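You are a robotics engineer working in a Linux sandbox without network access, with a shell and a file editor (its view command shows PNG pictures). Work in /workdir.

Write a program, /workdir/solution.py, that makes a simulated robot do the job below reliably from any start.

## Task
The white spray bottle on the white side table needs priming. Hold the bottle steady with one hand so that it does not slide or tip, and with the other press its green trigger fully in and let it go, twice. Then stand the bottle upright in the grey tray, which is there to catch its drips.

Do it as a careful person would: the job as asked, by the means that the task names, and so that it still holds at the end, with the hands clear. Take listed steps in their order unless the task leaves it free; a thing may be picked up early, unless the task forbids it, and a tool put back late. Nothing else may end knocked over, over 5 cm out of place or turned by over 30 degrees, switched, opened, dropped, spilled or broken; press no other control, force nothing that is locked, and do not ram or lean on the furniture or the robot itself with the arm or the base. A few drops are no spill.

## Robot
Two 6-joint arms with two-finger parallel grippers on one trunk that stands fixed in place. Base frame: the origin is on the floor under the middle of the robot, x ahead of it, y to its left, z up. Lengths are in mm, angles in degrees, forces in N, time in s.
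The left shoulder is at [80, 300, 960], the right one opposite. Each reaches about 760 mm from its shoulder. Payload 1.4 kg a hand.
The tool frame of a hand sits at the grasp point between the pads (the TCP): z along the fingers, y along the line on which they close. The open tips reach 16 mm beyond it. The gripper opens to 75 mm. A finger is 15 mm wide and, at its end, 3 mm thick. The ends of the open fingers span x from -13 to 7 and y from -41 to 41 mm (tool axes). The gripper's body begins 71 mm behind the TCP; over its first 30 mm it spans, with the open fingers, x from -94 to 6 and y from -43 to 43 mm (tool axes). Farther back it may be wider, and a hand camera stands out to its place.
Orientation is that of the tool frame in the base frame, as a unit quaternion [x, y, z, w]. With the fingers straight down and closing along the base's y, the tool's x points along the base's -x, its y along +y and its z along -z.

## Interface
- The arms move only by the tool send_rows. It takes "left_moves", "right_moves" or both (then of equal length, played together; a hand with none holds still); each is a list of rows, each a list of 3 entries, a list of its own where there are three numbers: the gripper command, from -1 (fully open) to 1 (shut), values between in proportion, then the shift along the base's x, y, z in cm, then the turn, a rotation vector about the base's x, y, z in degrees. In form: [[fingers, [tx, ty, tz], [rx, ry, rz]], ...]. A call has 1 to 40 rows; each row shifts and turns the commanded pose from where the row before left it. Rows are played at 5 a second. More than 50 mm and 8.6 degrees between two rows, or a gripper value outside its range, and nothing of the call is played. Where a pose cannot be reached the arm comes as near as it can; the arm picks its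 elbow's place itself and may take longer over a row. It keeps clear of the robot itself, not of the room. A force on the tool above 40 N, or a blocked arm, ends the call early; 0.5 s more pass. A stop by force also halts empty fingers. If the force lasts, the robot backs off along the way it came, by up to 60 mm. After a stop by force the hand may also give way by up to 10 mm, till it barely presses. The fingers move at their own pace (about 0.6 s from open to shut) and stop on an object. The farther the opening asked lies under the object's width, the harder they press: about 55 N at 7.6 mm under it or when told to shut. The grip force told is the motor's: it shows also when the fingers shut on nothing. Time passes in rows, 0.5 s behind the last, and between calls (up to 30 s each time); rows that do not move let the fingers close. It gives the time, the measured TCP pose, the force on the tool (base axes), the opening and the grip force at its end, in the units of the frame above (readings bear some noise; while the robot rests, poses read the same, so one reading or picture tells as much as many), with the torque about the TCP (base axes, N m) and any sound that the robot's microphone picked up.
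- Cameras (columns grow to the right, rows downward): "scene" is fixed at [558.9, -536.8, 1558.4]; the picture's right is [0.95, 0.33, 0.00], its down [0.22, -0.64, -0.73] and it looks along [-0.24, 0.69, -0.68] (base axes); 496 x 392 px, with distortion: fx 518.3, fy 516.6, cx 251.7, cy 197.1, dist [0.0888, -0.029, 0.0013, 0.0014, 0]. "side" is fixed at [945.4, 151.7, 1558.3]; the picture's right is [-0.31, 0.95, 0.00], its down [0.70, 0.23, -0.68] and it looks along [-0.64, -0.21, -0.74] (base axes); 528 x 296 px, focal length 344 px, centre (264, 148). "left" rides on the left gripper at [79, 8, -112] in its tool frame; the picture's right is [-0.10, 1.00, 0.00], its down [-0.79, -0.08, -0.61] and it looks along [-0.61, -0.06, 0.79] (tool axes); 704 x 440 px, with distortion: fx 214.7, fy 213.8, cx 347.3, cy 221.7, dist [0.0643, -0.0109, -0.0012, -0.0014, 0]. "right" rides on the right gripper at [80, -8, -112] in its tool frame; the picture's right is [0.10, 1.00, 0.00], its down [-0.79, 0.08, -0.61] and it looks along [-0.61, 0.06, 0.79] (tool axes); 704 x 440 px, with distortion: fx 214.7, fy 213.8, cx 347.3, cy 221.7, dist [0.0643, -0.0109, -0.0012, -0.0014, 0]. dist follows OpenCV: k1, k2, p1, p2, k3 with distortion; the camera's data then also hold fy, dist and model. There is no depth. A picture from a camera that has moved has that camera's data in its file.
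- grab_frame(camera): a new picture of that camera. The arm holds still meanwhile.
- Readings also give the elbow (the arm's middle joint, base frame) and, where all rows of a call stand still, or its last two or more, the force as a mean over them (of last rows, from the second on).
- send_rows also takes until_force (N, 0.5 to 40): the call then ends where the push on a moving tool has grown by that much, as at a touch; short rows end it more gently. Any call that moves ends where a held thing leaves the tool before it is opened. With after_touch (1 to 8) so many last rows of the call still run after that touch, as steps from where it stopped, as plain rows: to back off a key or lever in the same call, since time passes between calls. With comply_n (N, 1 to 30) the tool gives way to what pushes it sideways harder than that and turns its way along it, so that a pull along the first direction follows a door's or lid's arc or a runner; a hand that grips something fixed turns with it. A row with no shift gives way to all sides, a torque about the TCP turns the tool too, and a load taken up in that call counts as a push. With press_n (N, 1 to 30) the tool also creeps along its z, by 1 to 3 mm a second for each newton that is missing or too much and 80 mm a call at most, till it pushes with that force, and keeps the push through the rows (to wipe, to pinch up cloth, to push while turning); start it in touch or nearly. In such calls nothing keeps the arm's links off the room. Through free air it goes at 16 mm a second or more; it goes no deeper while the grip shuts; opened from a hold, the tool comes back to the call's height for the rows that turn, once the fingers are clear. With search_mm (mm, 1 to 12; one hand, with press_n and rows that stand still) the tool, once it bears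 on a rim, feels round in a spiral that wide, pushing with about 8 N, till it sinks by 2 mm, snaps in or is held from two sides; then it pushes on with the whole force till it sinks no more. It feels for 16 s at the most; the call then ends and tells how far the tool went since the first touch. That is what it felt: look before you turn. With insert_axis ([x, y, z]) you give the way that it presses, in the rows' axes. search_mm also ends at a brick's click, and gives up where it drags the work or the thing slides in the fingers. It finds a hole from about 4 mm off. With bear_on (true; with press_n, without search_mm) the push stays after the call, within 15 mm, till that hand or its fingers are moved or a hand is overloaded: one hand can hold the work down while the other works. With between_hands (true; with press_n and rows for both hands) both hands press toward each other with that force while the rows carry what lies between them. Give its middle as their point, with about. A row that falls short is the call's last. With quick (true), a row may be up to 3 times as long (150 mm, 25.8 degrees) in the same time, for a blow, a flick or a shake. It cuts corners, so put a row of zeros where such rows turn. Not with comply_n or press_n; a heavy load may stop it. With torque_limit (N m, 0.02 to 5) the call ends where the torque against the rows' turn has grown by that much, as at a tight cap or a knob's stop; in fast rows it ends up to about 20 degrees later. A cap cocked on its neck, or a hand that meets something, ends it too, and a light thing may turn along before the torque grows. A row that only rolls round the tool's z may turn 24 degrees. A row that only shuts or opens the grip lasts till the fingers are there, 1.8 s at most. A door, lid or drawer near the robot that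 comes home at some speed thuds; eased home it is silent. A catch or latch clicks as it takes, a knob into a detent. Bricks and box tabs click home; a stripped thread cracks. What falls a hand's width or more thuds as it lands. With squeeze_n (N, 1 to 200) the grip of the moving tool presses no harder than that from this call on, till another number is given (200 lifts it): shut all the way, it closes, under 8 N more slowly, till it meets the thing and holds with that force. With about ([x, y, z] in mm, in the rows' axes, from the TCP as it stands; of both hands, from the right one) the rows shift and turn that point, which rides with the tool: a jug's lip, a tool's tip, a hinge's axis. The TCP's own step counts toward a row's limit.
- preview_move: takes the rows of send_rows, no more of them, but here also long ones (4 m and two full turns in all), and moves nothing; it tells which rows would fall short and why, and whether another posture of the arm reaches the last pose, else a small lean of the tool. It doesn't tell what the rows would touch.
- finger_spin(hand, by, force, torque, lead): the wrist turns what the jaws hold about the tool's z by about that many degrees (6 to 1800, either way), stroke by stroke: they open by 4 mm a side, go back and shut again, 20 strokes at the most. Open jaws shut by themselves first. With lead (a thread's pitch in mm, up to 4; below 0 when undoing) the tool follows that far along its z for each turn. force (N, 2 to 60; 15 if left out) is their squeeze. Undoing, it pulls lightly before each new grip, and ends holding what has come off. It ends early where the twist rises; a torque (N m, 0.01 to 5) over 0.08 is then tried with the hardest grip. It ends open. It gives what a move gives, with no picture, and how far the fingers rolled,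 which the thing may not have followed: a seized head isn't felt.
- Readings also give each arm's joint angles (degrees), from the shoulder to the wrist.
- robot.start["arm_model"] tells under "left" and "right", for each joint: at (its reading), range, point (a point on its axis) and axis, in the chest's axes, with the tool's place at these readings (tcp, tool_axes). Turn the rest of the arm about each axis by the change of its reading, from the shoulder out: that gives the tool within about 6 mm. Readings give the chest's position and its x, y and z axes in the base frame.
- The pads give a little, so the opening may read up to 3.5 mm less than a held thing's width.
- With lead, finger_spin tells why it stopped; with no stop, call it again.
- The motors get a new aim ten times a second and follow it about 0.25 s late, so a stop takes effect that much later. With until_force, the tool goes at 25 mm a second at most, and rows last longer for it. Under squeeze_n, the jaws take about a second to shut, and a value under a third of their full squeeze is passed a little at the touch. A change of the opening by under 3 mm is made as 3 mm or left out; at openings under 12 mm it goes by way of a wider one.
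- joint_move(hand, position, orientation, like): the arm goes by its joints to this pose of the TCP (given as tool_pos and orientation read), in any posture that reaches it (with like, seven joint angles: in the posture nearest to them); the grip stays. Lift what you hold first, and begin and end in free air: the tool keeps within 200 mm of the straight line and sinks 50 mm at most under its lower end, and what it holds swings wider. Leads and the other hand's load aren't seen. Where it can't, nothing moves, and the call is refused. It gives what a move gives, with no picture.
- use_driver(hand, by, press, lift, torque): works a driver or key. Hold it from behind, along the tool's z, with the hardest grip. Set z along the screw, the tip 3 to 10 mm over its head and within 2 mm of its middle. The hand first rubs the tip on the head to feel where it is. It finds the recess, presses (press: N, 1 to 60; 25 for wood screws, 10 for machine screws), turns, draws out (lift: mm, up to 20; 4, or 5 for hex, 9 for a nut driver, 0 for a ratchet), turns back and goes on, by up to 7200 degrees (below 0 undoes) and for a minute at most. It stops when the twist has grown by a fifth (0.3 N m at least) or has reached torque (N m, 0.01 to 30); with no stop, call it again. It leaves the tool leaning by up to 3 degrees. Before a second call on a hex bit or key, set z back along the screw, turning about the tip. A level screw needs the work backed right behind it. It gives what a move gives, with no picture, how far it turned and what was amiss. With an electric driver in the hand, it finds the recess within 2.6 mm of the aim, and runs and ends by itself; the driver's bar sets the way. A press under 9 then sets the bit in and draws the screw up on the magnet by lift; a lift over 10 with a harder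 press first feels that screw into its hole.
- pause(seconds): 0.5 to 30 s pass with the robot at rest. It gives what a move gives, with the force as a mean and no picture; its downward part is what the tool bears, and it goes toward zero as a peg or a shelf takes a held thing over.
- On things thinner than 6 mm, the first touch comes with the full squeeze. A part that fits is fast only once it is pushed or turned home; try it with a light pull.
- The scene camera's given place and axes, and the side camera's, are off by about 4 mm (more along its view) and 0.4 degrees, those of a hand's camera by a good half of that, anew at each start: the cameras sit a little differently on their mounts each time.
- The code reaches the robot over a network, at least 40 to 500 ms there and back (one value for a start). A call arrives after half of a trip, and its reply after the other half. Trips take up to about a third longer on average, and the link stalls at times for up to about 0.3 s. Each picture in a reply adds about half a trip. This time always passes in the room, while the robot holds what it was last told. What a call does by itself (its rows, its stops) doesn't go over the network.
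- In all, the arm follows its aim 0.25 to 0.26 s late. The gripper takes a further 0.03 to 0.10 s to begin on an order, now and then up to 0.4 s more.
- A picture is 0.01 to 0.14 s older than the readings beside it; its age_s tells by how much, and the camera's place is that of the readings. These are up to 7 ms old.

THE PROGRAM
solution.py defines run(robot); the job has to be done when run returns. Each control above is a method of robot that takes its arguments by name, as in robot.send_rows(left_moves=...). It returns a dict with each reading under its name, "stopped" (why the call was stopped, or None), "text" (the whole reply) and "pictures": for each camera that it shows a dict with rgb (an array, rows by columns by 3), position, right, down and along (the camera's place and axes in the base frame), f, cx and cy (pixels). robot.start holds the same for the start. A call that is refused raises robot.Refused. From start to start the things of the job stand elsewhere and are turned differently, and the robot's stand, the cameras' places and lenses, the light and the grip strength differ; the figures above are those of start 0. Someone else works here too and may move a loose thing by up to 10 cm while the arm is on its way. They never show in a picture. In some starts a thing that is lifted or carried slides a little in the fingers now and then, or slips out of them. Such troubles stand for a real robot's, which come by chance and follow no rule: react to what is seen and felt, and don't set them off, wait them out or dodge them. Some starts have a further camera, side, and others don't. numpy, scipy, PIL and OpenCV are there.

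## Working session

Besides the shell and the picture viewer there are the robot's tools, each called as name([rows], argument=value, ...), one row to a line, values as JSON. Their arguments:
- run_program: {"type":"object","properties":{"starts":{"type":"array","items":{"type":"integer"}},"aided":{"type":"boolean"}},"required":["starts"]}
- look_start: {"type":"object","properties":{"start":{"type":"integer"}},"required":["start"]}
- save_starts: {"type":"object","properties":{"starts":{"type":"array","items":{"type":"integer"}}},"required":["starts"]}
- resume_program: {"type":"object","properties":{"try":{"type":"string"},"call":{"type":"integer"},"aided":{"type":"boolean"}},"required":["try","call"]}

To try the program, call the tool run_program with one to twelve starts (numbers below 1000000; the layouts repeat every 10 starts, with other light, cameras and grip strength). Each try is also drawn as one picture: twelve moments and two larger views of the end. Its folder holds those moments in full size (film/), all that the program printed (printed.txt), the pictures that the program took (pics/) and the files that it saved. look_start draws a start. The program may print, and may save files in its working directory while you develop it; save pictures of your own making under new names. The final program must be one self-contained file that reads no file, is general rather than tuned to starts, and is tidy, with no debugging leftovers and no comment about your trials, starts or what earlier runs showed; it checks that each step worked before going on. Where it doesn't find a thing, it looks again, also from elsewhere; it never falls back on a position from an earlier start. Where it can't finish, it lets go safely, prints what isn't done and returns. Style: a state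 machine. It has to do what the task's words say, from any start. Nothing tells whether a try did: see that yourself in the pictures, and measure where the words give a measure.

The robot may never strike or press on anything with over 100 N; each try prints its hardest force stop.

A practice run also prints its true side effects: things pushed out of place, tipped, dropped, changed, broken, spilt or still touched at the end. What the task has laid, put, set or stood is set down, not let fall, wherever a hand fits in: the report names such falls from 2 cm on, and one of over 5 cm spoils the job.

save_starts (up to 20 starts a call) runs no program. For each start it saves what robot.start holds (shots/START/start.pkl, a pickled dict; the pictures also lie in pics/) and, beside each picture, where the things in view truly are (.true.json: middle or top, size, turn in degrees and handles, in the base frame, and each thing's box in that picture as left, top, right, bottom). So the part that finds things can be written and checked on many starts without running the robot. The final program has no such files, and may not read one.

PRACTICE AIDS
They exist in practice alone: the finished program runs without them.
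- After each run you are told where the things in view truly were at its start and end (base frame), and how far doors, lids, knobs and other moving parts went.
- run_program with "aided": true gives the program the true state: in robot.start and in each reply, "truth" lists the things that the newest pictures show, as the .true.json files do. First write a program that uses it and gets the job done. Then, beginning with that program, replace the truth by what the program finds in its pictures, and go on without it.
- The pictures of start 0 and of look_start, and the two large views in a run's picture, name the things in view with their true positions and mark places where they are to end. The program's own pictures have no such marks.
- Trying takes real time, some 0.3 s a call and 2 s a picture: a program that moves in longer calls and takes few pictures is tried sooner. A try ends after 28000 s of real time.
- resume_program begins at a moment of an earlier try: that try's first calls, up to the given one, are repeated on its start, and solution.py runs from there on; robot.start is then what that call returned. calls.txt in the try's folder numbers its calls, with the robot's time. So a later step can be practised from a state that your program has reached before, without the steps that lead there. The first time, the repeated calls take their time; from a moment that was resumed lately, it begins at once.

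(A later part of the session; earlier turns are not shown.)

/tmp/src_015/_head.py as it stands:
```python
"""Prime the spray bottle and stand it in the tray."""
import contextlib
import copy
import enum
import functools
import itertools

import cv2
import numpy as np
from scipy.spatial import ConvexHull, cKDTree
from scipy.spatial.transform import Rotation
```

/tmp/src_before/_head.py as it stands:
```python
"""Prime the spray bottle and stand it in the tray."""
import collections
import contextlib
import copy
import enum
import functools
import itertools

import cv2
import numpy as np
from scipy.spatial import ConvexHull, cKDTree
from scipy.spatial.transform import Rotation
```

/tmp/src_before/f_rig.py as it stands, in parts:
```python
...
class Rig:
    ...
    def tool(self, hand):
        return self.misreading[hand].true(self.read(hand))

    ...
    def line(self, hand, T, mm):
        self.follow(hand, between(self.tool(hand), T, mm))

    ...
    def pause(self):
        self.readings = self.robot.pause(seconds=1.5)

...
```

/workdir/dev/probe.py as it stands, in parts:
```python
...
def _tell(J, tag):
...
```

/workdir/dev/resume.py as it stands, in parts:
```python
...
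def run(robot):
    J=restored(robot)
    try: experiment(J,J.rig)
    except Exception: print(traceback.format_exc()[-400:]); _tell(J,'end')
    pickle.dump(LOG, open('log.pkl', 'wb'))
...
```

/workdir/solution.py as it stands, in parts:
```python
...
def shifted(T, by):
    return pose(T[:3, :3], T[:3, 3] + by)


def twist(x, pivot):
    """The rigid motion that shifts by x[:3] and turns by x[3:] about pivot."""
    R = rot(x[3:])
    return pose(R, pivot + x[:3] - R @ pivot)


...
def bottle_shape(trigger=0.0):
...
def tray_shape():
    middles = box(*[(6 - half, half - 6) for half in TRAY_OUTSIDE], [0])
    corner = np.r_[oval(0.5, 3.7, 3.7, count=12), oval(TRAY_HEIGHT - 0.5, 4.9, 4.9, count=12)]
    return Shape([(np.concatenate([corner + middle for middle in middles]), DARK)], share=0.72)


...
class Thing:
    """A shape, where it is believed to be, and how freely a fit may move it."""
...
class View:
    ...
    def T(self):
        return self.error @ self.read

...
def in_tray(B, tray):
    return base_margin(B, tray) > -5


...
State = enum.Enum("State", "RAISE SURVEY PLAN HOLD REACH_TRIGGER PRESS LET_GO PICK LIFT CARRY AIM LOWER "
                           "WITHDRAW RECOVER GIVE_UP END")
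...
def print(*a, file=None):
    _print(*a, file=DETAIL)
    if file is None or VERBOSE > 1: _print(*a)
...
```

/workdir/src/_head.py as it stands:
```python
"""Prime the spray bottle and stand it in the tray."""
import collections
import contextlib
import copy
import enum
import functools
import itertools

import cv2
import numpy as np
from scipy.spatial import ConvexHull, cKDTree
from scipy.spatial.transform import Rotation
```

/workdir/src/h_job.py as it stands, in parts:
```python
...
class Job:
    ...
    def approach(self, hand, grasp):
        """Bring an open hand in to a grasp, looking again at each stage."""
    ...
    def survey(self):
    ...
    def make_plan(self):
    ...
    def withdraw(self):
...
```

resume_program(try="029_start55", call=78, aided=true)

```text
start 55: the program ran to its end; ended at 391 s after 310 calls; force stops 0; side effects: none; picture: runs/031_start55/film.png
truly, at the start (base frame, mm): spray bottle middle [444.0, -97.0, 955.0], turned 53.0 degrees; spray bottle trigger middle [422.0, -126.0, 1045.0], turned to -0.0 degrees (shut 0.0, open 20.0); housing tray top [601.0, -83.0, 823.0], turned 42.0 degrees; housing tray middle [601.0, -83.0, 834.0], turned 42.0 degrees; rubber stamp middle [668.0, 152.0, 859.0], turned -90.0 degrees; workpiece pallet middle [582.0, 590.0, 823.0], turned -90.0 degrees
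truly, at the end (base frame, mm): spray bottle middle [600.0, -86.0, 958.0], turned 43.0 degrees; spray bottle trigger middle [573.0, -111.0, 1048.0], turned to -0.0 degrees (shut 0.0, open 20.0); housing tray top [601.0, -83.0, 823.0], turned 42.0 degrees
truly, parts that move: spray bottle trigger turns from 0 (shut) to 20 (open) degrees: -0 at the start, -0 to -0 on the way, -0 at the end
0.6 861. ] B [544.9 -80.6 860.5] -137 t0.2 | true [544.8 -81.5 854. ] -140 t1 | r [ 1.9  0.3 -4. ] [ 2.2 -1.6 -0.6] w32.6 f52.8
#267 356s   bring [563.3 -79.5 861. ] B [564.8 -79.2 861.6] -137 t0.5 | true [563.7 -80.5 855. ] -139 t1 | r [ 1.9  0.3 -4. ] [ 2.2 -1.6 -0.6] w32.6 f53.2
#269 357s   bring [581.6 -78.9 861. ] B [583.3 -78.4 862.6] -136 t0.4 | true [582.7 -80.5 855. ] -138 t1 | r [ 1.9  0.3 -4. ] [ 2.2 -1.6 -0.6] w32.6 f53.0
#271 358s   bring [598.3 -79.1 861. ] B [598.  -78.5 860.5] -135 t0.1 | true [597.7 -79.4 853. ] -137 t1 | r [ 1.9  0.3 -4. ] [ 2.2 -1.6 -0.6] w32.6 f52.9
#272 358s carry B [598.  -78.5 860.5] -135 t0.1 | true [597.7 -79.4 853. ] -137 t1 | r [ 1.9  0.3 -4. ] [ 2.2 -1.6 -0.6] w32.6 f52.9
#276 358s   watch tray [602.  -82.9] 43 F[-8.5, -2.4, -9.2] B [599.3 -78.3 853.1] -137 t0.6 | true [597.7 -79.4 853. ] -137 t1 | r [-5.5 -0.2 -4.5] [-0.2 -1.2 -0.7] w32.6 f52.9
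#277 360s   bring [601.4 -83.  861. ] B [601.1 -81.7 860.7] -137 t0.2 | true [600.7 -83.4 860. ] -137 t0 | r [-5.5 -0.2 -4.5] [-0.2 -1.2 -0.7] w32.6 f53.0
#277 360s take_aim B [601.1 -81.7 860.7] -137 t0.2 | true [600.7 -83.4 860. ] -137 t0 | r [-5.5 -0.2 -4.5] [-0.2 -1.2 -0.7] w32.6 f53.0
#281 360s   watch tray [596.5 -84.7] 43 F[-6.9, -1.3, -8.9] B [596.3 -83.9 860.4] -137 t0.0 | true [600.7 -83.4 860. ] -137 t0 | r [-6.4 -2.  -0.2] [-0.4 -1.3 -0.6] w32.6 f53.0
#281 360s take_aim B [596.3 -83.9 860.4] -137 t0.0 | true [600.7 -83.4 860. ] -137 t0 | r [-6.4 -2.  -0.2] [-0.4 -1.3 -0.6] w32.6 f53.0
#285 364s   bring [596.5 -84.7 849.4] B [598.  -84.5 851.2] -137 t0.5 | true [600.7 -83.4 851. ] -137 t1 | r [-6.4 -2.  -0.2] [-0.4 -1.3 -0.6] w32.6 f53.0
#289 367s   bring [596.5 -84.7 834.4] B [597.9 -82.5 836.1] -137 t0.6 | true [600.7 -83.4 835. ] -137 t1 | r [-6.4 -2.  -0.2] [-0.4 -1.3 -0.6] w32.6 f52.9
#292 370s   bring [596.5 -84.7 819.4] B [597.4 -84.  823. ] -137 t0.6 | true [599.7 -83.4 823. ] -137 t1 | r [-6.4 -2.  -0.2] [-0.4 -1.3 -0.6] w32.6 f53.0
#300 373s   watch tray [595.8 -85. ] 42 F[1.4, 1.2, 1.2] B [596.6 -84.6 823.8] -137 t0.7 | true [599.7 -84.4 823. ] -137 t1 | r [-3.6 -1.7  1.2] [-0.1 -0.9 -0.4] w32.6 f53.2
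#300 373s lower B [596.6 -84.6 823.8] -137 t0.7 | true [599.7 -84.4 823. ] -137 t1 | r [-3.6 -1.7  1.2] [-0.1 -0.9 -0.4] w32.6 f53.2
#305 386s withdraw B [596.6 -84.6 823.8] -137 t0.7 | true [601.7 -84.4 823. ] -137 t0
#310 390s survey B [597.7 -86.8 820.2] -137 t0.0 | true [601.7 -84.4 823. ] -137 t0
Done: the bottle is primed and stands in the tray.
```

```bash
cd /workdir; sed -n '/INJECT/,$p' runs/031_start55/printed.txt | cut -c1-210 | head -60
```

```text
INJECT
#101 197s   bring [578.2 -56.1 861. ] B [577.2 -56.9 860.6] -137 t0.3 | true [578.7 -60.4 860. ] -137 t1 | r [-6.9  0.8 -3.8] [ 0.3 -0.3 -0.6] w32.6 f53.1
#103 199s   bring [578.5 -56.  849.4] B [577.9 -56.5 850. ] -137 t0.1 | true [577.7 -60.4 851. ] -137 t1 | r [-6.9  0.8 -3.8] [ 0.3 -0.3 -0.6] w32.6 f53.0
#109 204s   bring [578.5 -56.  834.4] B [586.3 -52.3 846.6] -137 t2.2 | true [579.7 -58.4 848. ] -137 t1 | r [-6.9  0.8 -3.8] [ 0.3 -0.3 -0.6] w32.6 f52.8
#114 207s   bring [578.5 -56.  819.4] B [594.4 -48.1 844.2] -137 t4.0 | true [580.7 -57.4 848. ] -137 t1 | r [-6.9  0.8 -3.8] [ 0.3 -0.3 -0.6] w32.6 f52.8
#120 209s   watch tray [601.6 -71.3] 47 F[-2.2, -1.7, -1.8] B [585.8 -55.9 844.7] -136 t1.1 | true [580.7 -57.4 848. ] -137 t1 | r [-6.   2.9 -3.7] [ 1.6 -3.8 -0.7] w32.6 f53.0
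LOWER: the bottle doesn't stand flat
#125 212s   watch tray [598.4 -76.2] 44 F[-0.6, 0.6, -1.0] B [581.4 -53.5 849.5] -136 t1.0 | true [580.7 -57.4 848. ] -137 t1 | r [-1.4 -1.9 -1.8] [ 1.5 -3.9 -0.7] w32.6 f53.5
#125 212s recover B [581.4 -53.5 849.5] -136 t1.0 | true [580.7 -57.4 848. ] -137 t1 | r [-1.4 -1.9 -1.8] [ 1.5 -3.9 -0.7] w32.6 f53.5
#132 219s   bring [577.8 -52.3 861. ] B [575.  -53.3 856.9] -136 t0.6 | true [577.7 -58.4 852. ] -137 t2 | r [-1.4 -1.9 -1.8] [ 1.5 -3.9 -0.7] w32.6 f52.7
#132 219s lift B [575.  -53.3 856.9] -136 t0.6 | true [577.7 -58.4 852. ] -137 t2 | r [-1.4 -1.9 -1.8] [ 1.5 -3.9 -0.7] w32.6 f52.7
#136 219s   watch tray [598.4 -76.2] 44 F[4.0, 0.5, -10.1] B [572.8 -55.5 853.3] -136 t1.4 | true [577.7 -58.4 852. ] -137 t2 | r [-5.  -1.6 -2. ] [ 1.5 -4.6 -0.8] w32.6 f52.7
#140 219s   watch tray [598.4 -76.2] 44 F[4.0, 0.5, -10.1] B [573.2 -55.5 853.4] -136 t1.3 | true [577.7 -58.4 852. ] -137 t2 | r [-4.8 -1.4 -1.9] [ 1.2 -4.5 -0.7] w32.6 f52.7
#140 219s take_aim B [573.2 -55.5 853.4] -136 t1.3 | true [577.7 -58.4 852. ] -137 t2 | r [-4.8 -1.4 -1.9] [ 1.2 -4.5 -0.7] w32.6 f52.7
#142 225s   bring [577.4 -52.7 861. ] B [577.7 -52.6 860.4] -136 t0.3 | true [579.7 -57.4 860. ] -137 t1 | r [-4.8 -1.4 -1.9] [ 1.2 -4.5 -0.7] w32.6 f53.0
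#143 226s   bring [559.9 -56.8 861. ] B [559.3 -54.7 862. ] -137 t0.4 | true [560.7 -60.5 861. ] -138 t0 | r [-4.8 -1.4 -1.9] [ 1.2 -4.5 -0.7] w32.6 f53.0
#145 227s   bring [542.1 -61.4 861. ] B [543.  -60.5 862.9] -137 t0.2 | true [544.7 -65.5 863. ] -138 t1 | r [-4.8 -1.4 -1.9] [ 1.2 -4.5 -0.7] w32.6 f52.8
#147 228s   bring [525.5 -66.1 861. ] B [523.6 -64.9 860.3] -138 t0.5 | true [526.7 -70.5 861. ] -139 t1 | r [-4.8 -1.4 -1.9] [ 1.2 -4.5 -0.7] w32.6 f53.3
#149 229s   bring [508.8 -71.1 861. ] B [509.  -71.1 861.4] -139 t0.1 | true [510.8 -76.5 863. ] -140 t1 | r [-4.8 -1.4 -1.9] [ 1.2 -4.5 -0.7] w32.6 f53.5
#151 230s   bring [492.1 -76.4 861. ] B [493.3 -76.2 863.4] -140 t0.4 | true [494.8 -81.6 866. ] -141 t1 | r [-4.8 -1.4 -1.9] [ 1.2 -4.5 -0.7] w32.6 f52.8
#153 231s   bring [475.5 -82.1 861. ] B [476.  -82.5 860.8] -140 t0.2 | true [477.8 -87.6 864. ] -141 t1 | r [-4.8 -1.4 -1.9] [ 1.2 -4.5 -0.7] w32.6 f53.1
#155 232s   bring [459.  -88.1 861. ] B [458.8 -87.8 860.7] -141 t0.2 | true [460.8 -93.6 864. ] -142 t1 | r [-4.8 -1.4 -1.9] [ 1.2 -4.5 -0.7] w32.6 f53.1
#157 233s   bring [442.6 -94.3 861. ] B [443.9 -93.9 863.8] -142 t0.3 | true [444.8 -99.6 868. ] -142 t1 | r [-4.8 -1.4 -1.9] [ 1.2 -4.5 -0.7] w32.6 f53.2
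#159 234s   bring [439.9 -95.4 838. ] B [435.2 -98.3 829. ] -142 t1.3 | true [ 438.8 -102.6  833. ] -143 t2 | r [-4.8 -1.4 -1.9] [ 1.2 -4.5 -0.7] w32.6 f53.0
#163 237s   bring [435.8 -97.  838. ] B [436.7 -96.4 840.7] -142 t0.4 | true [ 437.8 -101.6  845. ] -143 t1 | r [-4.8 -1.4 -1.9] [ 1.2 -4.5 -0.7] w32.6 f53.0
#164 237s carry B [436.7 -96.4 840.7] -142 t0.4 | true [ 437.8 -101.6  845. ] -143 t1 | r [-4.8 -1.4 -1.9] [ 1.2 -4.5 -0.7] w32.6 f53.0
#168 237s   watch tray [598.4 -78.8] 44 F[4.4, 2.2, -9.3] B [435.6 -99.2 848.6] -141 t0.3 | true [ 437.8 -101.6  845. ] -143 t1 | r [2.9 2.  0.7] [ 2.6 -4.8 -1.1] w32.6 f53.0
#168 237s take_aim B [435.6 -99.2 848.6] -141 t0.3 | true [ 437.8 -101.6  845. ] -143 t1 | r [2.9 2.  0.7] [ 2.6 -4.8 -1.1] w32.6 f53.0
#170 239s   bring [435.8 -97.  847. ] B [434.7 -98.9 846.3] -142 t0.4 | true [ 436.9 -100.6  842. ] -144 t1 | r [2.9 2.  0.7] [ 2.6 -4.8 -1.1] w32.6 f53.4
#173 242s   bring [435.8 -97.  832. ] B [435.8 -97.7 832.2] -142 t0.2 | true [436.9 -99.6 828. ] -144 t1 | r [2.9 2.  0.7] [ 2.6 -4.8 -1.1] w32.6 f52.7
#176 244s   bring [435.8 -97.  817. ] B [441.8 -94.1 824.2] -142 t1.4 | true [438.9 -98.6 821. ] -144 t2 | r [2.9 2.  0.7] [ 2.6 -4.8 -1.1] w32.6 f52.2
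#183 246s   watch tray [600.  -81.2] 43 F[-1.6, -0.2, -1.3] B [441.2 -95.  823.5] -143 t1.6 | true [438.9 -98.6 821. ] -144 t2 | r [ 4.5 -0.2  1.2] [ 1.6 -4.4 -0.8] w32.6 f52.3
#183 246s lower B [441.2 -95.  823.5] -143 t1.6 | true [438.9 -98.6 821. ] -144 t2 | r [ 4.5 -0.2  1.2] [ 1.6 -4.4 -0.8] w32.6 f52.3
#188 262s withdraw B [441.2 -95.  823.5] -143 t1.6 | true [ 443.9 -100.6  820. ] -144 t0
#193 266s survey B [ 439.  -100.1  820.4] -144 t0.0 | true [ 443.9 -100.6  820. ] -144 t0
#193 plan right az180/p8/w30 (array([596.2, -83.6, 822.5]), -138)
   tray [596.2 -83.6] 42 stamp [662. 152. 820.]
#197 277s   sight r dq [ 0.1 -1.5 -0.6 -0.6 -0.5 -0.4] [ -2.9   7.4 -13.3] B [ 439.8 -100.7  820.3] -144 t0.0 | true [ 443.9 -100.6  820. ] -144 t0
#199 279s   close r dq [ 0.3 -1.6 -0.  -1.  -0.1 -0. ] B [ 439.8 -100.7  820.3] -144 t0.0 | true [ 443.9 -100.6  820. ] -144 t0 | r [  0.8   1.3 -76.2] [ 0.1 -0.1  0.5] w65.6 f0.1
#204 284s   close r dq [ 0.3 -1.6  0.4 -1.7 -0.1  0.2] B [ 439.8 -100.7  820.3] -144 t0.0 | true [ 443.9 -100.6  820. ] -144 t0 | r [  1.7  -0.2 -39.8] [ 0.2 -0.7 -0.1] w65.6 f0.0
#207 286s   close r dq [ 0.3 -1.5  0.5 -2.1 -0.3  0.1] B [ 439.8 -100.7  820.3] -144 t0.0 | true [ 443.9 -100.6  820. ] -144 t0 | r [ 1.1 -0.6  1. ] [-0.2 -0.2 -0.3] w65.6 f0.1
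#210 294s pick B [ 439.8 -100.7  820.3] -144 t0.0 | true [ 443.9 -100.6  820. ] -144 t0 | r [ 1.  -0.6  1.1] [-0.3 -0.2 -0.3] w32.6 f53.2
LIFT: the bottle has slipped in the right hand
#215 299s recover B [ 439.8 -100.7  820.3] -144 t0.0 | true [ 435.9 -102.6  820. ] -144 t0 | r [-84.3  -2.6  -3.6] [  0.1 -13.1  -3.4] w0.0 f36.0
#220 313s withdraw B [ 439.8 -100.7  820.3] -144 t0.0 | true [ 435.9 -102.6  820. ] -144 t0
#225 318s survey B [ 431.5 -102.9  819.9] -144 t0.0 | true [ 435.9 -102.6  820. ] -144 t0
#225 plan right az180/p8/w30 (array([597. , -83.8, 822.5]), -138)
   tray [597.  -83.8] 42 stamp [662. 152. 820.]
#229 327s   sight r dq [ 0.1 -1.4 -0.7 -0.4 -0.4 -0.2] [ -3.4   6.8 -12.6] B [ 432.1 -103.3  819.8] -144 t0.0 | true [ 435.9 -102.6  820. ] -144 t0
#231 330s   close r dq [ 0.3 -1.5 -0.1 -1.  -0.1  0.2] B [ 432.1 -103.3  819.8] -144 t0.0 | true [ 435.9 -102.6  820. ] -144 t0 | r [  3.1   1.2 -77.8] [-0.   0.   0.1] w66.2 f0.0
#234 332s   close r dq [ 0.3 -1.5  0.3 -1.6  0.   0.2] B [ 432.1 -103.3  819.8] -144 t0.0 | true [ 435.9 -102.6  820. ] -144 t0 | r [  2.3  -0.3 -41. ] [ 0.3 -0.8  0.1] w66.2 f0.1
#237 335s   close r dq [ 0.3 -1.5  0.6 -2.1 -0.2  0.3] B [ 432.1 -103.3  819.8] -144 t0.0 | true [ 435.9 -102.6  820. ] -144 t0 | r [ 1.8 -0.4  0.1] [-0.2 -0.2  0.1] w66.2 f0.0
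#240 342s pick B [ 432.1 -103.3  819.8] -144 t0.0 | true [ 435.9 -102.6  820. ] -144 t0 | r [ 0.5 -0.3  0.8] [-0.1 -0.7 -0.1] w32.6 f53.7
#245 347s   bring [ 432.1 -103.2  838. ] B [ 430.9 -102.9  837.4] -144 t0.2 | true [ 434.9 -103.6  835. ] -144 t1 | r [ 0.5 -0.3  0.8] [-0.1 -0.7 -0.1] w32.6 f53.1
#245 347s lift B [ 430.9 -102.9  837.4] -144 t0.2 | true [ 434.9 -103.6  835. ] -144 t1 | r [ 0.5 -0.3  0.8] [-0.1 -0.7 -0.1] w32.6 f53.1
#249 347s   watch tray [599.4 -79.8] 44 F[0.7, 0.0, -11.8] B [ 431.6 -100.1  837.5] -143 t1.1 | true [ 434.9 -103.6  835. ] -144 t1 | r [ 1.1  1.2 -3. ] [ 1.7 -1.1 -0.7] w32.6 f53.1
#249 347s take_aim B [ 431.6 -100.1  837.5] -143 t1.1 | true [ 434.9 -103.6  835. ] -144 t1 | r [ 1.1  1.2 -3. ] [ 1.7 -1.1 -0.7] w32.6 f53.1
#250 348s   bring [ 442.1 -100.3  861. ] B [ 442.8 -101.9  861.6] -142 t0.3 | true [ 442.9 -100.6  859. ] -144 t1 | r [ 1.1  1.2 -3. ] [ 1.7 -1.1 -0.7] w32.6 f53.3
#250 348s carry B [ 442.8 -101.9  861.6] -142 t0.3 | true [ 442.9 -100.6  859. ] -144 t1 | r [ 1.1  1.2 -3. ] [ 1.7 -1.1 -0.7] w32.6 f53.3
#254 348s   watch tray [598.8 -79. ] 45 F[-2.2, -0.3, -10.4] B [ 442.  -101.6  862.2] -142 t0.6 | true [ 442.9 -100.6  859. ] -144 t1 | r [ 1.9  0.3 -4. ] [ 2.2 -1.6 -0.6] w32.6 f53.3
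```

```bash
cd /workdir; cat > dev/x24.py <<'E'
def experiment(J,rig):
    J.raise_hands=lambda:State.SURVEY;J.presses=0
    def once(name,act,nth=1):
        f=getattr(J,name);c=[0]
        def g(*a,**k):
            c[0]+=1
            if c[0]==nth: print('INJECT',name);act()
            return f(*a,**k)
        setattr(J,name,g)
    def bottle(d):
        J.bottle=Thing(bottle_shape(),shifted(J.bottle.T,d))
    def tray(d,turn=0):
        D=twist(np.r_[d,0,0,turn],J.tray.T[:3,3]);inside=in_tray(J.goal,J.tray.T);J.tray=Thing(tray_shape(),D@J.tray.T)
        if inside: J.goal=D@J.goal
    once('hold',lambda:bottle([10,-50,0]));once('pick',lambda:bottle([-15,18,0]));once('lift',lambda:tray([40,-80,0],15));once('carry',lambda:tray([-30,60,0],-20),2)
    J.run()
E
python dev/resume.py 029_start54 4 dev/x24.py next 2>&1 | tail -3; sed -i "s/J.bottle=Thing(bottle_shape(),None); J.tray=Thing(tray_shape(),None)/pass/" solution.py; grep -n "def restored" -A8 solution.py | cut -c1-150
```

```text
1695:def restored(robot):
1696-    spy=_Spy(robot); spy.start=dict(robot.start,pictures={k:dict(position=v) for k,v in {'scene': [np.float64(940.8), np.float64(1186.0), np.floa
1697-    J=spy.job=Job(spy); J._st='x'
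1698-    pass
1699-    for h,O in {'left':np.array([[1.0000000000000002, -9.20192045918967e-18, 6.934975825148549e-17, -1.1368683772161603e-13], [-1.491630239511314
1700-    J.rig.camera_error={}
1701-    J.in_hand=None; J.presses=2
1702-    return J
1703-def run(robot):
```

resume_program(try="029_start54", call=4, aided=true)

```text
start 54: the program ran to its end; ended at 350 s after 258 calls; force stops 0; side effects: none; picture: runs/032_start54/film.png
truly, at the start (base frame, mm): spray bottle middle [418.0, -95.0, 955.0], turned 154.0 degrees; spray bottle trigger middle [451.0, -111.0, 1045.0], turned to -0.0 degrees (shut 0.0, open 20.0); housing tray top [585.0, 37.0, 823.0], turned 108.0 degrees; rubber stamp middle [592.0, 190.0, 859.0], turned -90.0 degrees; workpiece pallet middle [582.0, 540.0, 823.0], turned -90.0 degrees; housing tray middle [585.0, 37.0, 834.0], turned 108.0 degrees
truly, at the end (base frame, mm): spray bottle middle [588.0, 36.0, 958.0], turned 116.0 degrees; spray bottle trigger middle [604.0, 3.0, 1048.0], turned to -0.0 degrees (shut 0.0, open 20.0); housing tray top [585.0, 37.0, 823.0], turned 108.0 degrees; rubber stamp middle [592.0, 190.0, 859.0], turned -90.0 degrees
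truly, parts that move: spray bottle trigger turns from 0 (shut) to 20 (open) degrees: -0 at the start, -0 to 20 on the way, -0 at the end
 [-1.6 -0.7 -0. ] w32.6 f53.8
#217 307s take_aim B [537.3 -48.6 862.4] -48 t0.5 | true [536.5 -48.3 862. ] -49 t0 | l [ 1.3  0.1 -1.6] [-1.6 -0.7 -0. ] w32.6 f53.8
#218 310s   bring [548.1 -36.1 861. ] B [550.1 -36.3 860.9] -52 t0.3 | true [549.6 -35.2 861. ] -52 t0 | l [ 1.3  0.1 -1.6] [-1.6 -0.7 -0. ] w32.6 f53.3
#220 312s   bring [558.6 -22.4 861. ] B [559.  -20.7 861.4] -55 t0.4 | true [558.7 -20.1 862. ] -55 t0 | l [ 1.3  0.1 -1.6] [-1.6 -0.7 -0. ] w32.6 f53.9
#222 313s   bring [567.8  -7.1 861. ] B [567.1  -6.5 860.9] -57 t0.2 | true [567.8  -5.  862. ] -58 t1 | l [ 1.3  0.1 -1.6] [-1.6 -0.7 -0. ] w32.6 f54.1
#224 315s   bring [575.1   8.4 861. ] B [575.1   6.9 861. ] -61 t0.2 | true [575.9  10.  863. ] -61 t1 | l [ 1.3  0.1 -1.6] [-1.6 -0.7 -0. ] w32.6 f53.7
#226 316s   bring [581.3  25.1 861. ] B [583.1  25.8 861.1] -63 t0.4 | true [583.  28. 863.] -63 t0 | l [ 1.3  0.1 -1.6] [-1.6 -0.7 -0. ] w32.6 f53.6
#228 317s   bring [584.2  34.6 861. ] B [583.2  33.6 861.4] -65 t0.1 | true [584.   37.1 864. ] -65 t1 | l [ 1.3  0.1 -1.6] [-1.6 -0.7 -0. ] w32.6 f54.1
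#229 317s carry B [583.2  33.6 861.4] -65 t0.1 | true [584.   37.1 864. ] -65 t1 | l [ 1.3  0.1 -1.6] [-1.6 -0.7 -0. ] w32.6 f54.1
#233 317s   watch tray [584.9  35.8] 108 F[-6.7, 1.6, -9.3] B [582.4  34.9 863.5] -66 t0.4 | true [584.   37.1 864. ] -65 t1 | l [ 1.   0.1 -1.5] [-2.2 -0.9 -0.1] w32.6 f54.1
#233 317s take_aim B [582.4  34.9 863.5] -66 t0.4 | true [584.   37.1 864. ] -65 t1 | l [ 1.   0.1 -1.5] [-2.2 -0.9 -0.1] w32.6 f54.1
#235 322s   bring [584.9  35.8 850.3] B [584.5  37.1 849.7] -65 t0.2 | true [587.   40.1 849. ] -64 t0 | l [ 1.   0.1 -1.5] [-2.2 -0.9 -0.1] w32.6 f53.8
#238 324s   bring [584.9  35.8 835.3] B [585.8  35.3 837. ] -65 t0.4 | true [587.   39.1 837. ] -64 t0 | l [ 1.   0.1 -1.5] [-2.2 -0.9 -0.1] w32.6 f54.2
#241 327s   bring [584.9  35.8 820.3] B [585.   34.9 822.5] -65 t0.2 | true [587.   39.1 823. ] -64 t0 | l [ 1.   0.1 -1.5] [-2.2 -0.9 -0.1] w32.6 f53.7
#248 330s   watch tray [584.2  35.7] 108 F[-0.5, 1.5, 0.8] B [586.6  38.1 821.4] -65 t0.5 | true [587.   39.1 823. ] -64 t0 | l [ 1.1  0.1 -1.4] [-1.7 -0.9 -0.1] w32.6 f53.8
#248 330s lower B [586.6  38.1 821.4] -65 t0.5 | true [587.   39.1 823. ] -64 t0 | l [ 1.1  0.1 -1.4] [-1.7 -0.9 -0.1] w32.6 f53.8
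#253 344s withdraw B [586.6  38.1 821.4] -65 t0.5 | true [587.   38.1 823. ] -64 t0
#258 349s survey B [586.4  36.1 820.1] -65 t0.0 | true [587.   38.1 823. ] -64 t0
Done: the bottle is primed and stands in the tray.
```

```bash
cd /workdir; grep -v "bring\|close \|angle" runs/032_start54/printed.txt | cut -c1-170 | head -70
```

```text
#4 11s survey B [416.7 -93.7 820. ] -27 t0.0 | true [415.9 -94.  820. ] -26 t0
#4 plan left az0/p30/w56 az95/p-0/w30
   tray [584.1  41.9] 108 stamp [590. 192. 820.]
INJECT hold
HOLD: the left hand doesn't see the bottle where it stood
#9 27s recover B [ 426.7 -143.7  820. ] -27 t0.0 | true [415.9 -94.  820. ] -26 t0
#9 27s withdraw B [ 426.7 -143.7  820. ] -27 t0.0 | true [415.9 -94.  820. ] -26 t0
#14 36s survey B [416.7 -94.  819.9] -27 t0.0 | true [415.9 -94.  820. ] -26 t0
#14 plan left az0/p15/w56 az95/p-0/w30
   tray [586.1  34.5] 108 stamp [590. 184. 820.]
#19 50s   sight l dq [ 1.3  1.1  0.8 -0.   1.2  1.2] [ 6.6  5.3 12.9] B [415.4 -95.  819.9] -27 t0.0 | true [415.9 -94.  820. ] -26 t0
#28 62s hold B [415.4 -95.  819.9] -27 t0.0 | true [415.9 -94.  820. ] -26 t0 | l [-2.6 -0.5  0.6] [-0.1 -0.4 -0.3] w55.1 f54.0
#32 68s   sight r dq [-0.1  0.8 -0.2  2.9 -0.8 -2. ] [-2.  -7.7  2.3] B [414.7 -94.5 819.9] -27 t0.0 | true [415.9 -94.  820. ] -26 t0 | l [-2.8 -0.7  1.5] [-0.5 -0.4 -0.
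#43 80s reach_trigger B [414.7 -94.5 819.9] -27 t0.0 | true [415.9 -95.  820. ] -26 t0 | l [-2.9 -0.7  1.6] [-0.5 -0.4 -0.4] w55.1 f54.0 | r [ 0.6 -1.5 -0.3] [-0.  -0.1  
#47 85s press B [414.7 -94.5 819.9] -27 t0.0 | true [415.9 -95.  820. ] -26 t0 trig 20.0 | l [-3.  -0.9  1.7] [-0.5 -0.4 -0.3] w55.1 f54.8 | r [2.4 7.9 0.7] [0.3 0.5 2.8]
#53 91s let_go B [414.7 -94.5 819.9] -27 t0.0 | true [415.9 -95.  820. ] -26 t0 | l [-3.  -1.1  1.8] [-0.2 -0.5 -0.2] w55.1 f54.1 | r [-1.3  1.   2.8] [-0.4 -0.1 -0.1] w7
#58 96s press B [414.7 -94.5 819.9] -27 t0.0 | true [415.9 -95.  820. ] -26 t0 trig 20.0 | l [-3. -1.  2.] [-0.4 -0.4 -0.4] w55.1 f54.1 | r [ 2.8  9.1 -0.9] [-0.4  0.6  3
#63 100s let_go B [414.7 -94.5 819.9] -27 t0.0 | true [415.9 -95.  820. ] -26 t0 | l [-3.  -1.5  2. ] [-0.2 -0.5 -0.2] w55.1 f54.1 | r [0.1 1.7 0.4] [-0.7 -0.3 -0.5] w74.
#74 132s withdraw B [414.7 -94.5 819.9] -27 t0.0 | true [416.9 -95.  820. ] -26 t0
#78 132s survey B [416.4 -97.  819.8] -27 t0.0 | true [416.9 -95.  820. ] -26 t0
#78 plan left az0/p-0/w30 (array([585.2,  33.8, 823.3]), -65)
   tray [585.2  33.8] 108 stamp [590. 184. 820.]
INJECT pick
PICK: the left hand doesn't see the bottle where it stood
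#84 153s recover B [401.4 -79.  819.8] -27 t0.0 | true [416.9 -95.  820. ] -26 t0
#84 153s withdraw B [401.4 -79.  819.8] -27 t0.0 | true [416.9 -95.  820. ] -26 t0
#90 165s survey B [416.5 -96.3 819.9] -27 t0.0 | true [416.9 -95.  820. ] -26 t0
#90 plan left az0/p10/w30 (array([585.6,  33.8, 823.3]), -65)
   tray [585.6  33.8] 108 stamp [590. 184. 820.]
#94 178s   sight l dq [ 1.1  0.8  0.4  2.7  1.4 -0.2] [0.2 4.  9. ] B [415.6 -97.5 819.9] -27 t0.0 | true [416.9 -95.  820. ] -26 t0
#109 198s pick B [415.7 -97.5 819.9] -27 t0.0 | true [416.9 -96.  820. ] -26 t0 | l [-1.2 -0.5 -0.3] [ 0.  -0.6 -0.4] w32.6 f54.2
INJECT lift
#116 205s lift B [414.2 -98.1 837.9] -27 t0.1 | true [415. -95. 834.] -27 t1 | l [-1.2 -0.5 -0.3] [ 0.  -0.6 -0.4] w32.6 f54.4
#120 205s   watch tray [585.1  33.2] 108 F[-0.5, 1.7, -4.9] B [412.2 -96.1 833.7] -27 t0.9 | true [415. -95. 834.] -27 t1 | l [ 0.7  0.4 -3. ] [-1.2 -1.4 -0.6] w32.6 f54.
#120 205s take_aim B [412.2 -96.1 833.7] -27 t0.9 | true [415. -95. 834.] -27 t1 | l [ 0.7  0.4 -3. ] [-1.2 -1.4 -0.6] w32.6 f54.4
#133 218s carry B [509.3 -75.4 858.4] -43 t0.3 | true [509.3 -71.4 858. ] -43 t1 | l [ 0.7  0.4 -3. ] [-1.2 -1.4 -0.6] w32.6 f53.5
#137 218s   watch tray [585.3  33.2] 108 F[3.5, -1.9, -9.9] B [508.9 -74.2 857.8] -43 t0.2 | true [509.3 -71.4 858. ] -43 t1 | l [-0.   0.1 -2.2] [-1.3 -1.7 -0.4] w32.6 f
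#137 218s take_aim B [508.9 -74.2 857.8] -43 t0.2 | true [509.3 -71.4 858. ] -43 t1 | l [-0.   0.1 -2.2] [-1.3 -1.7 -0.4] w32.6 f53.5
INJECT carry
CARRY: the way to set the bottle down isn't free
#142 222s   watch tray [585.5  33.6] 108 F[2.6, -2.5, -9.2] B [509.3 -73.7 858.5] -43 t0.2 | true [509.3 -71.4 859. ] -43 t0 | l [-0.4  0.1 -1.9] [-1.5 -1.7 -0.5] w32.6 f
#142 222s recover B [509.3 -73.7 858.5] -43 t0.2 | true [509.3 -71.4 859. ] -43 t0 | l [-0.4  0.1 -1.9] [-1.5 -1.7 -0.5] w32.6 f53.9
#146 230s lift B [508.4 -72.2 857. ] -43 t0.3 | true [509.3 -70.4 858. ] -43 t1 | l [-0.4  0.1 -1.9] [-1.5 -1.7 -0.5] w32.6 f54.0
#150 230s   watch tray [585.5  33.7] 109 F[-0.9, 1.6, -7.9] B [508.6 -71.7 858.3] -43 t0.4 | true [509.3 -70.4 858. ] -43 t1 | l [-0.2  0.1 -2.2] [-1.2 -1.7 -0.4] w32.6 f
#150 230s take_aim B [508.6 -71.7 858.3] -43 t0.4 | true [509.3 -70.4 858. ] -43 t1 | l [-0.2  0.1 -2.2] [-1.2 -1.7 -0.4] w32.6 f54.0
#167 244s   watch tray [585.7  34. ] 109 F[0.9, -1.9, 0.3] B [510.4 -73.8 819.8] -43 t0.3 | true [510.3 -71.4 820. ] -43 t0 | l [ 4.1 -1.5 -2.5] [-1.1 -0.9 -0.5] w32.6 f5
#167 244s lower B [510.4 -73.8 819.8] -43 t0.3 | true [510.3 -71.4 820. ] -43 t0 | l [ 4.1 -1.5 -2.5] [-1.1 -0.9 -0.5] w32.6 f53.7
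#172 259s withdraw B [510.4 -73.8 819.8] -43 t0.3 | true [509.3 -71.4 820. ] -43 t0
#177 264s survey B [509.1 -72.6 819.9] -44 t0.0 | true [509.3 -71.4 820. ] -43 t0
#177 plan left az0/p10/w30 (array([585.1,  34.8, 823.1]), -65)
   tray [585.1  34.8] 108 stamp [590. 184. 820.]
#181 274s   sight l dq [ 0.8  0.8 -0.1  4.3  1.  -0.6] [-4.2  7.6  6.2] B [508.2 -72.7 819.9] -44 t0.0 | true [509.3 -71.4 820. ] -43 t0
#192 291s pick B [508.1 -73.  819.8] -43 t0.1 | true [509.3 -71.4 820. ] -43 t0 | l [-0.2 -0.3  0.3] [-0.2 -0.2 -0.1] w32.6 f53.5
#198 298s lift B [509.8 -72.7 839.6] -43 t0.1 | true [508.3 -72.4 834. ] -43 t1 | l [-0.2 -0.3  0.3] [-0.2 -0.2 -0.1] w32.6 f53.6
#202 298s   watch tray [584.2  33.7] 108 F[1.1, -0.4, -9.5] B [505.5 -73.3 834.4] -44 t0.7 | true [508.3 -72.4 834. ] -43 t1 | l [ 0.6  0.1 -1.1] [-2.  -0.9 -0. ] w32.6 f
#202 298s take_aim B [505.5 -73.3 834.4] -44 t0.7 | true [508.3 -72.4 834. ] -43 t1 | l [ 0.6  0.1 -1.1] [-2.  -0.9 -0. ] w32.6 f53.6
#207 304s   slid! B [521.6 -62.2 865. ] -47 t0.3 | true [521.4 -62.3 866. ] -46 t0 | l [ 0.6  0.1 -1.1] [-2.  -0.9 -0. ] w32.6 f53.8
#207 304s carry B [521.6 -62.2 865. ] -47 t0.3 | true [521.4 -62.3 866. ] -46 t0 | l [ 0.6  0.1 -1.1] [-2.  -0.9 -0. ] w32.6 f53.8
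#211 304s   watch tray [584.3  34. ] 108 F[-9.3, 7.1, -9.2] B [520.6 -62.5 864.5] -46 t0.0 | true [521.4 -62.3 866. ] -46 t0 | l [ 0.9  0.  -1.4] [-1.6 -1.1 -0. ] w32.6 f
#211 304s take_aim B [520.6 -62.5 864.5] -46 t0.0 | true [521.4 -62.3 866. ] -46 t0 | l [ 0.9  0.  -1.4] [-1.6 -1.1 -0. ] w32.6 f53.8
#213 307s   slid! B [535.6 -48.5 860. ] -49 t0.4 | true [536.5 -48.3 862. ] -49 t0 | l [ 0.9  0.  -1.4] [-1.6 -1.1 -0. ] w32.6 f53.8
#213 307s carry B [535.6 -48.5 860. ] -49 t0.4 | true [536.5 -48.3 862. ] -49 t0 | l [ 0.9  0.  -1.4] [-1.6 -1.1 -0. ] w32.6 f53.8
#217 307s   watch tray [584.3  34.6] 108 F[-6.7, 4.1, -9.2] B [537.3 -48.6 862.4] -48 t0.5 | true [536.5 -48.3 862. ] -49 t0 | l [ 1.3  0.1 -1.6] [-1.6 -0.7 -0. ] w32.6 f
#217 307s take_aim B [537.3 -48.6 862.4] -48 t0.5 | true [536.5 -48.3 862. ] -49 t0 | l [ 1.3  0.1 -1.6] [-1.6 -0.7 -0. ] w32.6 f53.8
#229 317s carry B [583.2  33.6 861.4] -65 t0.1 | true [584.   37.1 864. ] -65 t1 | l [ 1.3  0.1 -1.6] [-1.6 -0.7 -0. ] w32.6 f54.1
#233 317s   watch tray [584.9  35.8] 108 F[-6.7, 1.6, -9.3] B [582.4  34.9 863.5] -66 t0.4 | true [584.   37.1 864. ] -65 t1 | l [ 1.   0.1 -1.5] [-2.2 -0.9 -0.1] w32.6 f
#233 317s take_aim B [582.4  34.9 863.5] -66 t0.4 | true [584.   37.1 864. ] -65 t1 | l [ 1.   0.1 -1.5] [-2.2 -0.9 -0.1] w32.6 f54.1
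#248 330s   watch tray [584.2  35.7] 108 F[-0.5, 1.5, 0.8] B [586.6  38.1 821.4] -65 t0.5 | true [587.   39.1 823. ] -64 t0 | l [ 1.1  0.1 -1.4] [-1.7 -0.9 -0.1] w32.6 f5
#248 330s lower B [586.6  38.1 821.4] -65 t0.5 | true [587.   39.1 823. ] -64 t0 | l [ 1.1  0.1 -1.4] [-1.7 -0.9 -0.1] w32.6 f53.8
#253 344s withdraw B [586.6  38.1 821.4] -65 t0.5 | true [587.   38.1 823. ] -64 t0
```

```bash
cd /workdir; for f in runs/02[1-9]_start*/detail.txt runs/03*/printed.txt; do grep -H -B1 -A1 "has slipped" $f 2>/dev/null | sed 's/runs\///; s/\/[a-z]*.txt//' | cut -c1-190; done | head -90
```

```text
023_start1-#232 396s   bring [450.6  67.9 838. ] B [458.6  64.  845.5] 27 t1.8 | true [447.8  43.3 822. ] 19 t6 | r [-39.6 -27.7  -8.8] [ 4.2 -6.8  7.8] w24.0 f52.6
023_start1:CARRY: the bottle has slipped from the right hand
023_start1-#240 401s   watch tray [435.9 219.7] 89 F[-2.6, -2.9, -3.8] B [423.7  66.9 821.6] 28 t4.5 | true [433.9  62.  822. ] 25 t6 | r [-62.8  -0.4  -1.6] [ 1.3 -2.3  5.4] w25.0 f53.0
024_start20-#85 178s pick B [ 416.8 -118.8  820. ] 29 t0.1 | true [ 417.  -117.1  820. ] 29 t0 | r [-0.5 -0.9  0.7] [ 0.  -0.3  0.4] w32.3 f55.0
024_start20:LIFT: the bottle has slipped in the right hand
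024_start20-#95 191s recover B [ 416.6 -118.5  819.9] 29 t0.0 | true [ 412.  -116.1  820. ] 29 t0 | r [-94.2  -0.2 -17.4] [  0.3 -14.3   0.3] w0.0 f40.2
--
024_start20-#125 264s pick B [ 411.7 -117.2  820. ] 28 t0.1 | true [ 412.  -116.1  820. ] 29 t0 | r [-0.   0.7  0.2] [-0.2  0.1  0.1] w31.8 f54.5
024_start20:LIFT: the bottle has slipped in the right hand
024_start20-#136 274s   watch tray [575.6 102. ] 130 F[1.0, 0.8, 0.3] B [ 401.6 -123.2  819.4] 29 t0.5 | true [ 404.  -120.1  820. ] 28 t0 | r [-69.5  -0.5  -8.5] [ -0.3 -10.   -0. ] w23.8 f
--
024_start20-#259 487s take_aim B [ 399.5 -120.6  832.8] -3 t0.6 | true [ 402.7 -119.9  834. ] -2 t1 | l [-1.4  2.6  1.1] [-0.3 -0.2  0.4] w31.8 f55.4
024_start20:CARRY: the bottle has slipped in the left hand
024_start20-#265 496s   watch tray [573.8 102.7] 130 F[-0.2, 1.3, -3.3] B [ 419.5 -114.4  818.9] -4 t0.1 | true [ 421.7 -113.8  820. ] -4 t0 | l [-59.6  -0.1 -14.7] [ 0.8 -5.2 -4.9] w24.8 f5
024_start21-#46 82s take_aim B [ 401.5 -127.9  834. ] -6 t1.3 | true [ 403.7 -127.8  834. ] -6 t1 | r [-7.5  2.7 -0.8] [-1.4 -1.1 -0.7] w31.9 f52.9
024_start21:CARRY: the bottle has slipped in the right hand
024_start21-#52 89s   watch tray [437.6 217.2] 90 F[-1.6, -0.7, -1.5] B [ 406.  -125.7  820.2] -2 t1.1 | true [ 405.7 -126.9  820. ] -2 t1 | r [-66.7  -0.5  -5.3] [-0.6 -5.5  4.1] w24.8 f53.
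024_start24-#85 172s pick B [ 413.3 -101.4  819.8] -27 t0.1 | true [416. -94. 820.] -27 t0 | l [ 2.2 -0.2  0.6] [-0.1  0.   0.1] w31.9 f53.8
024_start24:LIFT: the bottle has slipped in the left hand
024_start24-#95 184s recover B [ 413.3 -101.2  819.8] -27 t0.0 | true [412. -96. 820.] -27 t0 | l [-98.2  -5.7 -23.4] [  1.9 -12.3  -6.8] w0.0 f41.5
024_start26-#153 258s pick B [492.4 -22.2 819.6] 174 t0.0 | true [493.3 -24.3 820. ] 172 t0 | l [-0.8  0.   1. ] [0.1 0.  0.2] w32.6 f58.0
024_start26:LIFT: the bottle has slipped in the left hand
024_start26-#162 269s recover B [492.4 -22.2 819.6] 174 t0.0 | true [487.3 -20.4 820. ] 171 t0 | l [-95.8  -3.8  -6.9] [  1.3 -10.2  -8.7] w0.0 f39.8
--
024_start26-#204 339s take_aim B [486.6 -18.9 835. ] 171 t0.6 | true [487.3 -21.4 837. ] 170 t1 | l [-6.   1.4 -1.8] [-1.   0.2 -1. ] w32.6 f58.2
024_start26:CARRY: the bottle has slipped in the left hand
024_start26-#206 346s recover B [486.6 -18.9 835. ] 171 t0.6 | true [513.2 -38.7 820. ] 162 t0 | l [-85.4  -4.2  10.9] [  2.9 -11.4  -9.1] w0.0 f45.0
--
024_start26-#254 424s   bring [547.6 -38.6 838. ] B [543.7 -32.4 829.6] 157 t1.3 | true [545.1 -36.9 833. ] 156 t2 | l [-6.7 -0.  -1.4] [ 0.6 -0.3 -0.3] w32.6 f57.7
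024_start26:CARRY: the bottle has slipped in the left hand
024_start26-#257 428s recover B [510.2 -34.7 830.3] 163 t0.9 | true [568. -53. 820.] 153 t0 | l [-108.3   14.1   43.6] [ 10.7 -15.5  -3. ] w0.0 f44.1
--
024_start26-#298 494s take_aim B [562.7 -48.  828.5] 154 t1.6 | true [566. -52. 830.] 153 t2 | l [ 1.4  0.6 -1.2] [ 0.2 -0.6 -0.4] w32.6 f57.9
024_start26:CARRY: the bottle has slipped in the left hand
024_start26-#300 500s recover B [562.7 -48.  828.5] 154 t1.6 | true [560. -43. 820.] 153 t0 | l [-118.9    2.2  -18. ] [  0.7 -19.5  -4.3] w0.0 f44.8
024_start27-#249 397s pick B [ 364.2 -110.6  820. ] -61 t0.0 | true [ 359.9 -110.   820. ] -60 t0 | l [-0.1  1.1  0.3] [-0.1 -0.1  0.2] w32.1 f59.3
024_start27:LIFT: the bottle has slipped in the left hand
024_start27-#260 410s recover B [ 364.3 -110.4  820. ] -61 t0.0 | true [ 358.9 -104.   820. ] -60 t0 | l [-100.8    3.3  -20. ] [ -1.2 -14.5   3. ] w0.0 f46.0
025_start34-#70 156s pick B [411.1 -99.7 819.9] -25 t0.2 | true [416.9 -95.  820. ] -26 t0 | l [-1.7 -0.6  0.5] [ 0.2 -0.2  0. ] w32.2 f53.8
025_start34:LIFT: the bottle has slipped in the left hand
025_start34-#76 164s recover B [411.6 -99.9 819.9] -25 t0.0 | true [415.  -91.9 820. ] -29 t0 | l [-98.8  -5.  -24.4] [  2.1 -12.1  -7.1] w0.0 f41.3
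--
025_start34-#144 309s take_aim B [402.1 -85.1 834.6] -30 t1.2 | true [410.  -88.8 834. ] -31 t1 | l [-4.1 -7.8 -1.5] [ 0.8 -1.  -0.3] w32.2 f54.7
025_start34:CARRY: the bottle has slipped in the left hand
025_start34-#146 316s recover B [402.1 -85.1 834.6] -30 t1.2 | true [434.  -92.8 820. ] -32 t0 | l [-87.2  -2.8   2.3] [  5.2 -14.6  -3.8] w0.0 f39.1
025_start35-#76 140s pick B [456.5 -90.6 819.8] -126 t0.0 | true [446.4 -93.2 820. ] -127 t0 | r [1.2 0.1 0. ] [ 0.   0.1 -0. ] w32.6 f52.7
025_start35:LIFT: the bottle has slipped in the right hand
025_start35-#83 147s recover B [456.5 -90.4 819.9] -126 t0.0 | true [431.8 -98.6 820. ] -143 t0 | r [-106.3   -1.3  -11.1] [ 0.8 -9.8 -8.2] w0.0 f40.1
025_start36-#71 134s pick B [422.8 -89.6 820. ] -138 t0.0 | true [421.7 -90.5 820. ] -139 t0 | r [-0.6 -0.3  0.9] [-0.4  0.2 -0.1] w32.7 f57.9
025_start36:LIFT: the bottle has slipped in the right hand
025_start36-#78 142s recover B [422.8 -89.6 820. ] -138 t0.0 | true [417.7 -93.5 820. ] -139 t0 | r [-104.6   -3.1   -6.5] [  0.2 -14.   -5.3] w0.0 f44.1
--
025_start36-#99 190s pick B [418. -92. 820.] -138 t0.0 | true [417.7 -93.5 820. ] -138 t0 | r [-3.1 -0.   0.4] [-0.2  0.4 -0.1] w32.7 f58.6
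025_start36:LIFT: the bottle has slipped in the right hand
025_start36-#105 196s recover B [418.  -92.  819.9] -138 t0.0 | true [411.7 -96.5 820. ] -138 t0 | r [-87.7  -3.4  -3.4] [  0.4 -12.9  -4.8] w0.0 f44.9
--
025_start36-#127 248s pick B [411.7 -94.9 820. ] -138 t0.1 | true [411.7 -96.5 820. ] -138 t0 | r [-1.6 -0.2 -0.1] [-0.6 -0.4 -0.2] w32.7 f57.5
025_start36:LIFT: the bottle has slipped in the right hand
025_start36-#133 254s recover B [411.8 -95.2 819.9] -138 t0.0 | true [405.7 -98.5 820. ] -139 t0 | r [-87.9  -2.9  -4.6] [ -0.  -14.   -5.3] w0.0 f44.2
025_start37-#27 76s pick B [ 354.8 -114.3  819.7] -15 t0.1 | true [ 356.8 -112.4  820. ] -15 t0 | l [0.9 0.9 0. ] [ 0.4 -0.1  0.5] w31.9 f59.9
025_start37:LIFT: the bottle has slipped in the left hand
025_start37-#35 83s   watch tray [438.5  45.6] 154 F[1.0, -2.6, -1.2] B [ 350.  -113.6  820.1] -14 t0.9 | true [ 350.8 -110.4  821. ] -14 t1 | l [-43.3   0.4  -2.9] [ 0.3 -3.6 -1.1] w23.9 f6
025_start39-#77 148s pick B [480.  -34.8 819.9] -167 t0.1 | true [478.2 -34.5 820. ] -167 t0 | r [1.1 0.4 1.7] [-0.2 -0.2  0.3] w32.6 f56.8
025_start39:LIFT: the bottle has slipped in the right hand
025_start39-#86 155s   watch tray [702.3 -47. ] 50 F[-2.1, -1.1, 0.2] B [472.2 -38.  820.7] -166 t1.0 | true [474.2 -34.4 820. ] -166 t1 | r [-72.1  -3.2  12.9] [ 2.1 -5.6  8.1] w20.3 f57.5
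026_start44-#83 146s pick B [415.6 -92.6 819.8] -26 t0.1 | l [3.  0.5 0.5] [0.2 0.6 0.3] w32.1 f53.9
026_start44:LIFT: the bottle has slipped in the left hand
026_start44-#90 153s recover B [415.2 -92.9 819.8] -26 t0.1 | l [-101.2   -2.1  -10.2] [  1.1 -11.5  -7.1] w0.0 f40.6
026_start48-#90 158s   bring [455.4 -37.7 838. ] B [453.5 -38.  835.4] -12 t0.6 | l [-1.2 -0.6 -0.2] [ 0.5 -0.6  0.6] w32.2 f58.7
026_start48:CARRY: the bottle has slipped in the left hand
026_start48-#93 162s recover B [418.  -40.2 835.9] -20 t0.7 | l [-69.3  16.7  47.9] [-11.  -10.4  -8. ] w0.0 f44.3
026_start49-#87 156s pick B [479.9 -29.3 820. ] -167 t0.2 | r [0.4 0.8 0.6] [-0.2  0.3 -0.2] w32.6 f56.6
026_start49:LIFT: the bottle has slipped in the right hand
026_start49-#98 164s   watch tray [705.  -41.8] 49 F[1.3, 0.9, -2.2] B [475.9 -32.4 819.5] -165 t1.2 | r [-72.9  -2.3  11.7] [ 2.5 -7.   7. ] w20.3 f57.2
--
026_start49-#132 237s pick B [472.  -34.9 819.6] -164 t0.0 | r [ 0.8  0.7 -0.1] [-0.1 -0.1  0.3] w32.6 f57.0
026_start49:LIFT: the bottle has slipped in the right hand
026_start49-#139 245s recover B [471.8 -34.9 819.6] -164 t0.0 | r [-99.2   2.2   2.3] [ -0.4 -13.5   6.5] w0.0 f43.4
029_start56-#158 193s pick B [493.8 -21.1 819.8] 177 t0.0 | l [-0.4 -1.2  0.4] [0.2 0.3 0.2] w32.8 f57.8
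029_start56:LIFT: the bottle has slipped in the left hand
029_start56-#165 200s recover B [493.8 -21.1 819.8] 177 t0.0 | l [-100.2   -2.7    2.8] [  0.2  -9.8 -10.5] w0.0 f44.5
031_start55-#22 127s pick B [441.8 -94.1 819.7] -126 t0.0 | true [444.4 -94.1 820. ] -126 t0 | r [ 0.  -0.   0.9] [ 0.2 -0.5 -0.2] w32.6 f52.8
031_start55:LIFT: the bottle has slipped in the right hand
031_start55-#28 133s recover B [441.7 -94.1 819.7] -126 t0.0 | true [438.4 -97.2 820. ] -127 t0 | r [-84.5  -4.4  -4.4] [  0.7 -10.4  -8.6] w0.0 f40.1
--
031_start55-#210 294s pick B [ 439.8 -100.7  820.3] -144 t0.0 | true [ 443.9 -100.6  820. ] -144 t0 | r [ 1.  -0.6  1.1] [-0.3 -0.2 -0.3] w32.6 f53.2
031_start55:LIFT: the bottle has slipped in the right hand
031_start55-#215 299s recover B [ 439.8 -100.7  820.3] -144 t0.0 | true [ 435.9 -102.6  820. ] -144 t0 | r [-84.3  -2.6  -3.6] [  0.1 -13.1  -3.4] w0.0 f36.0
```

```bash
cd /workdir; cat > dev/x25.py <<'E'
def experiment(J,rig):
    J.raise_hands=lambda:State.SURVEY
    J.survey();J.make_plan();h,g,D=J.plan
    J.approach(h,g);T=rig.tool(h)
    rig.line(h,shifted(T,J.bottle.T[:3,:3]@[0,-100,0]),15);rig.pause();_tell(J,'pushed')
    rig.line(h,shifted(rig.tool(h),[0,0,60]),15)
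    J.withdraw();t=time.process_time()
    J.run();print('cpu',time.process_time()-t)
E
python dev/resume.py 029_start55 78 dev/x25.py next
```

```text
(no output)
```

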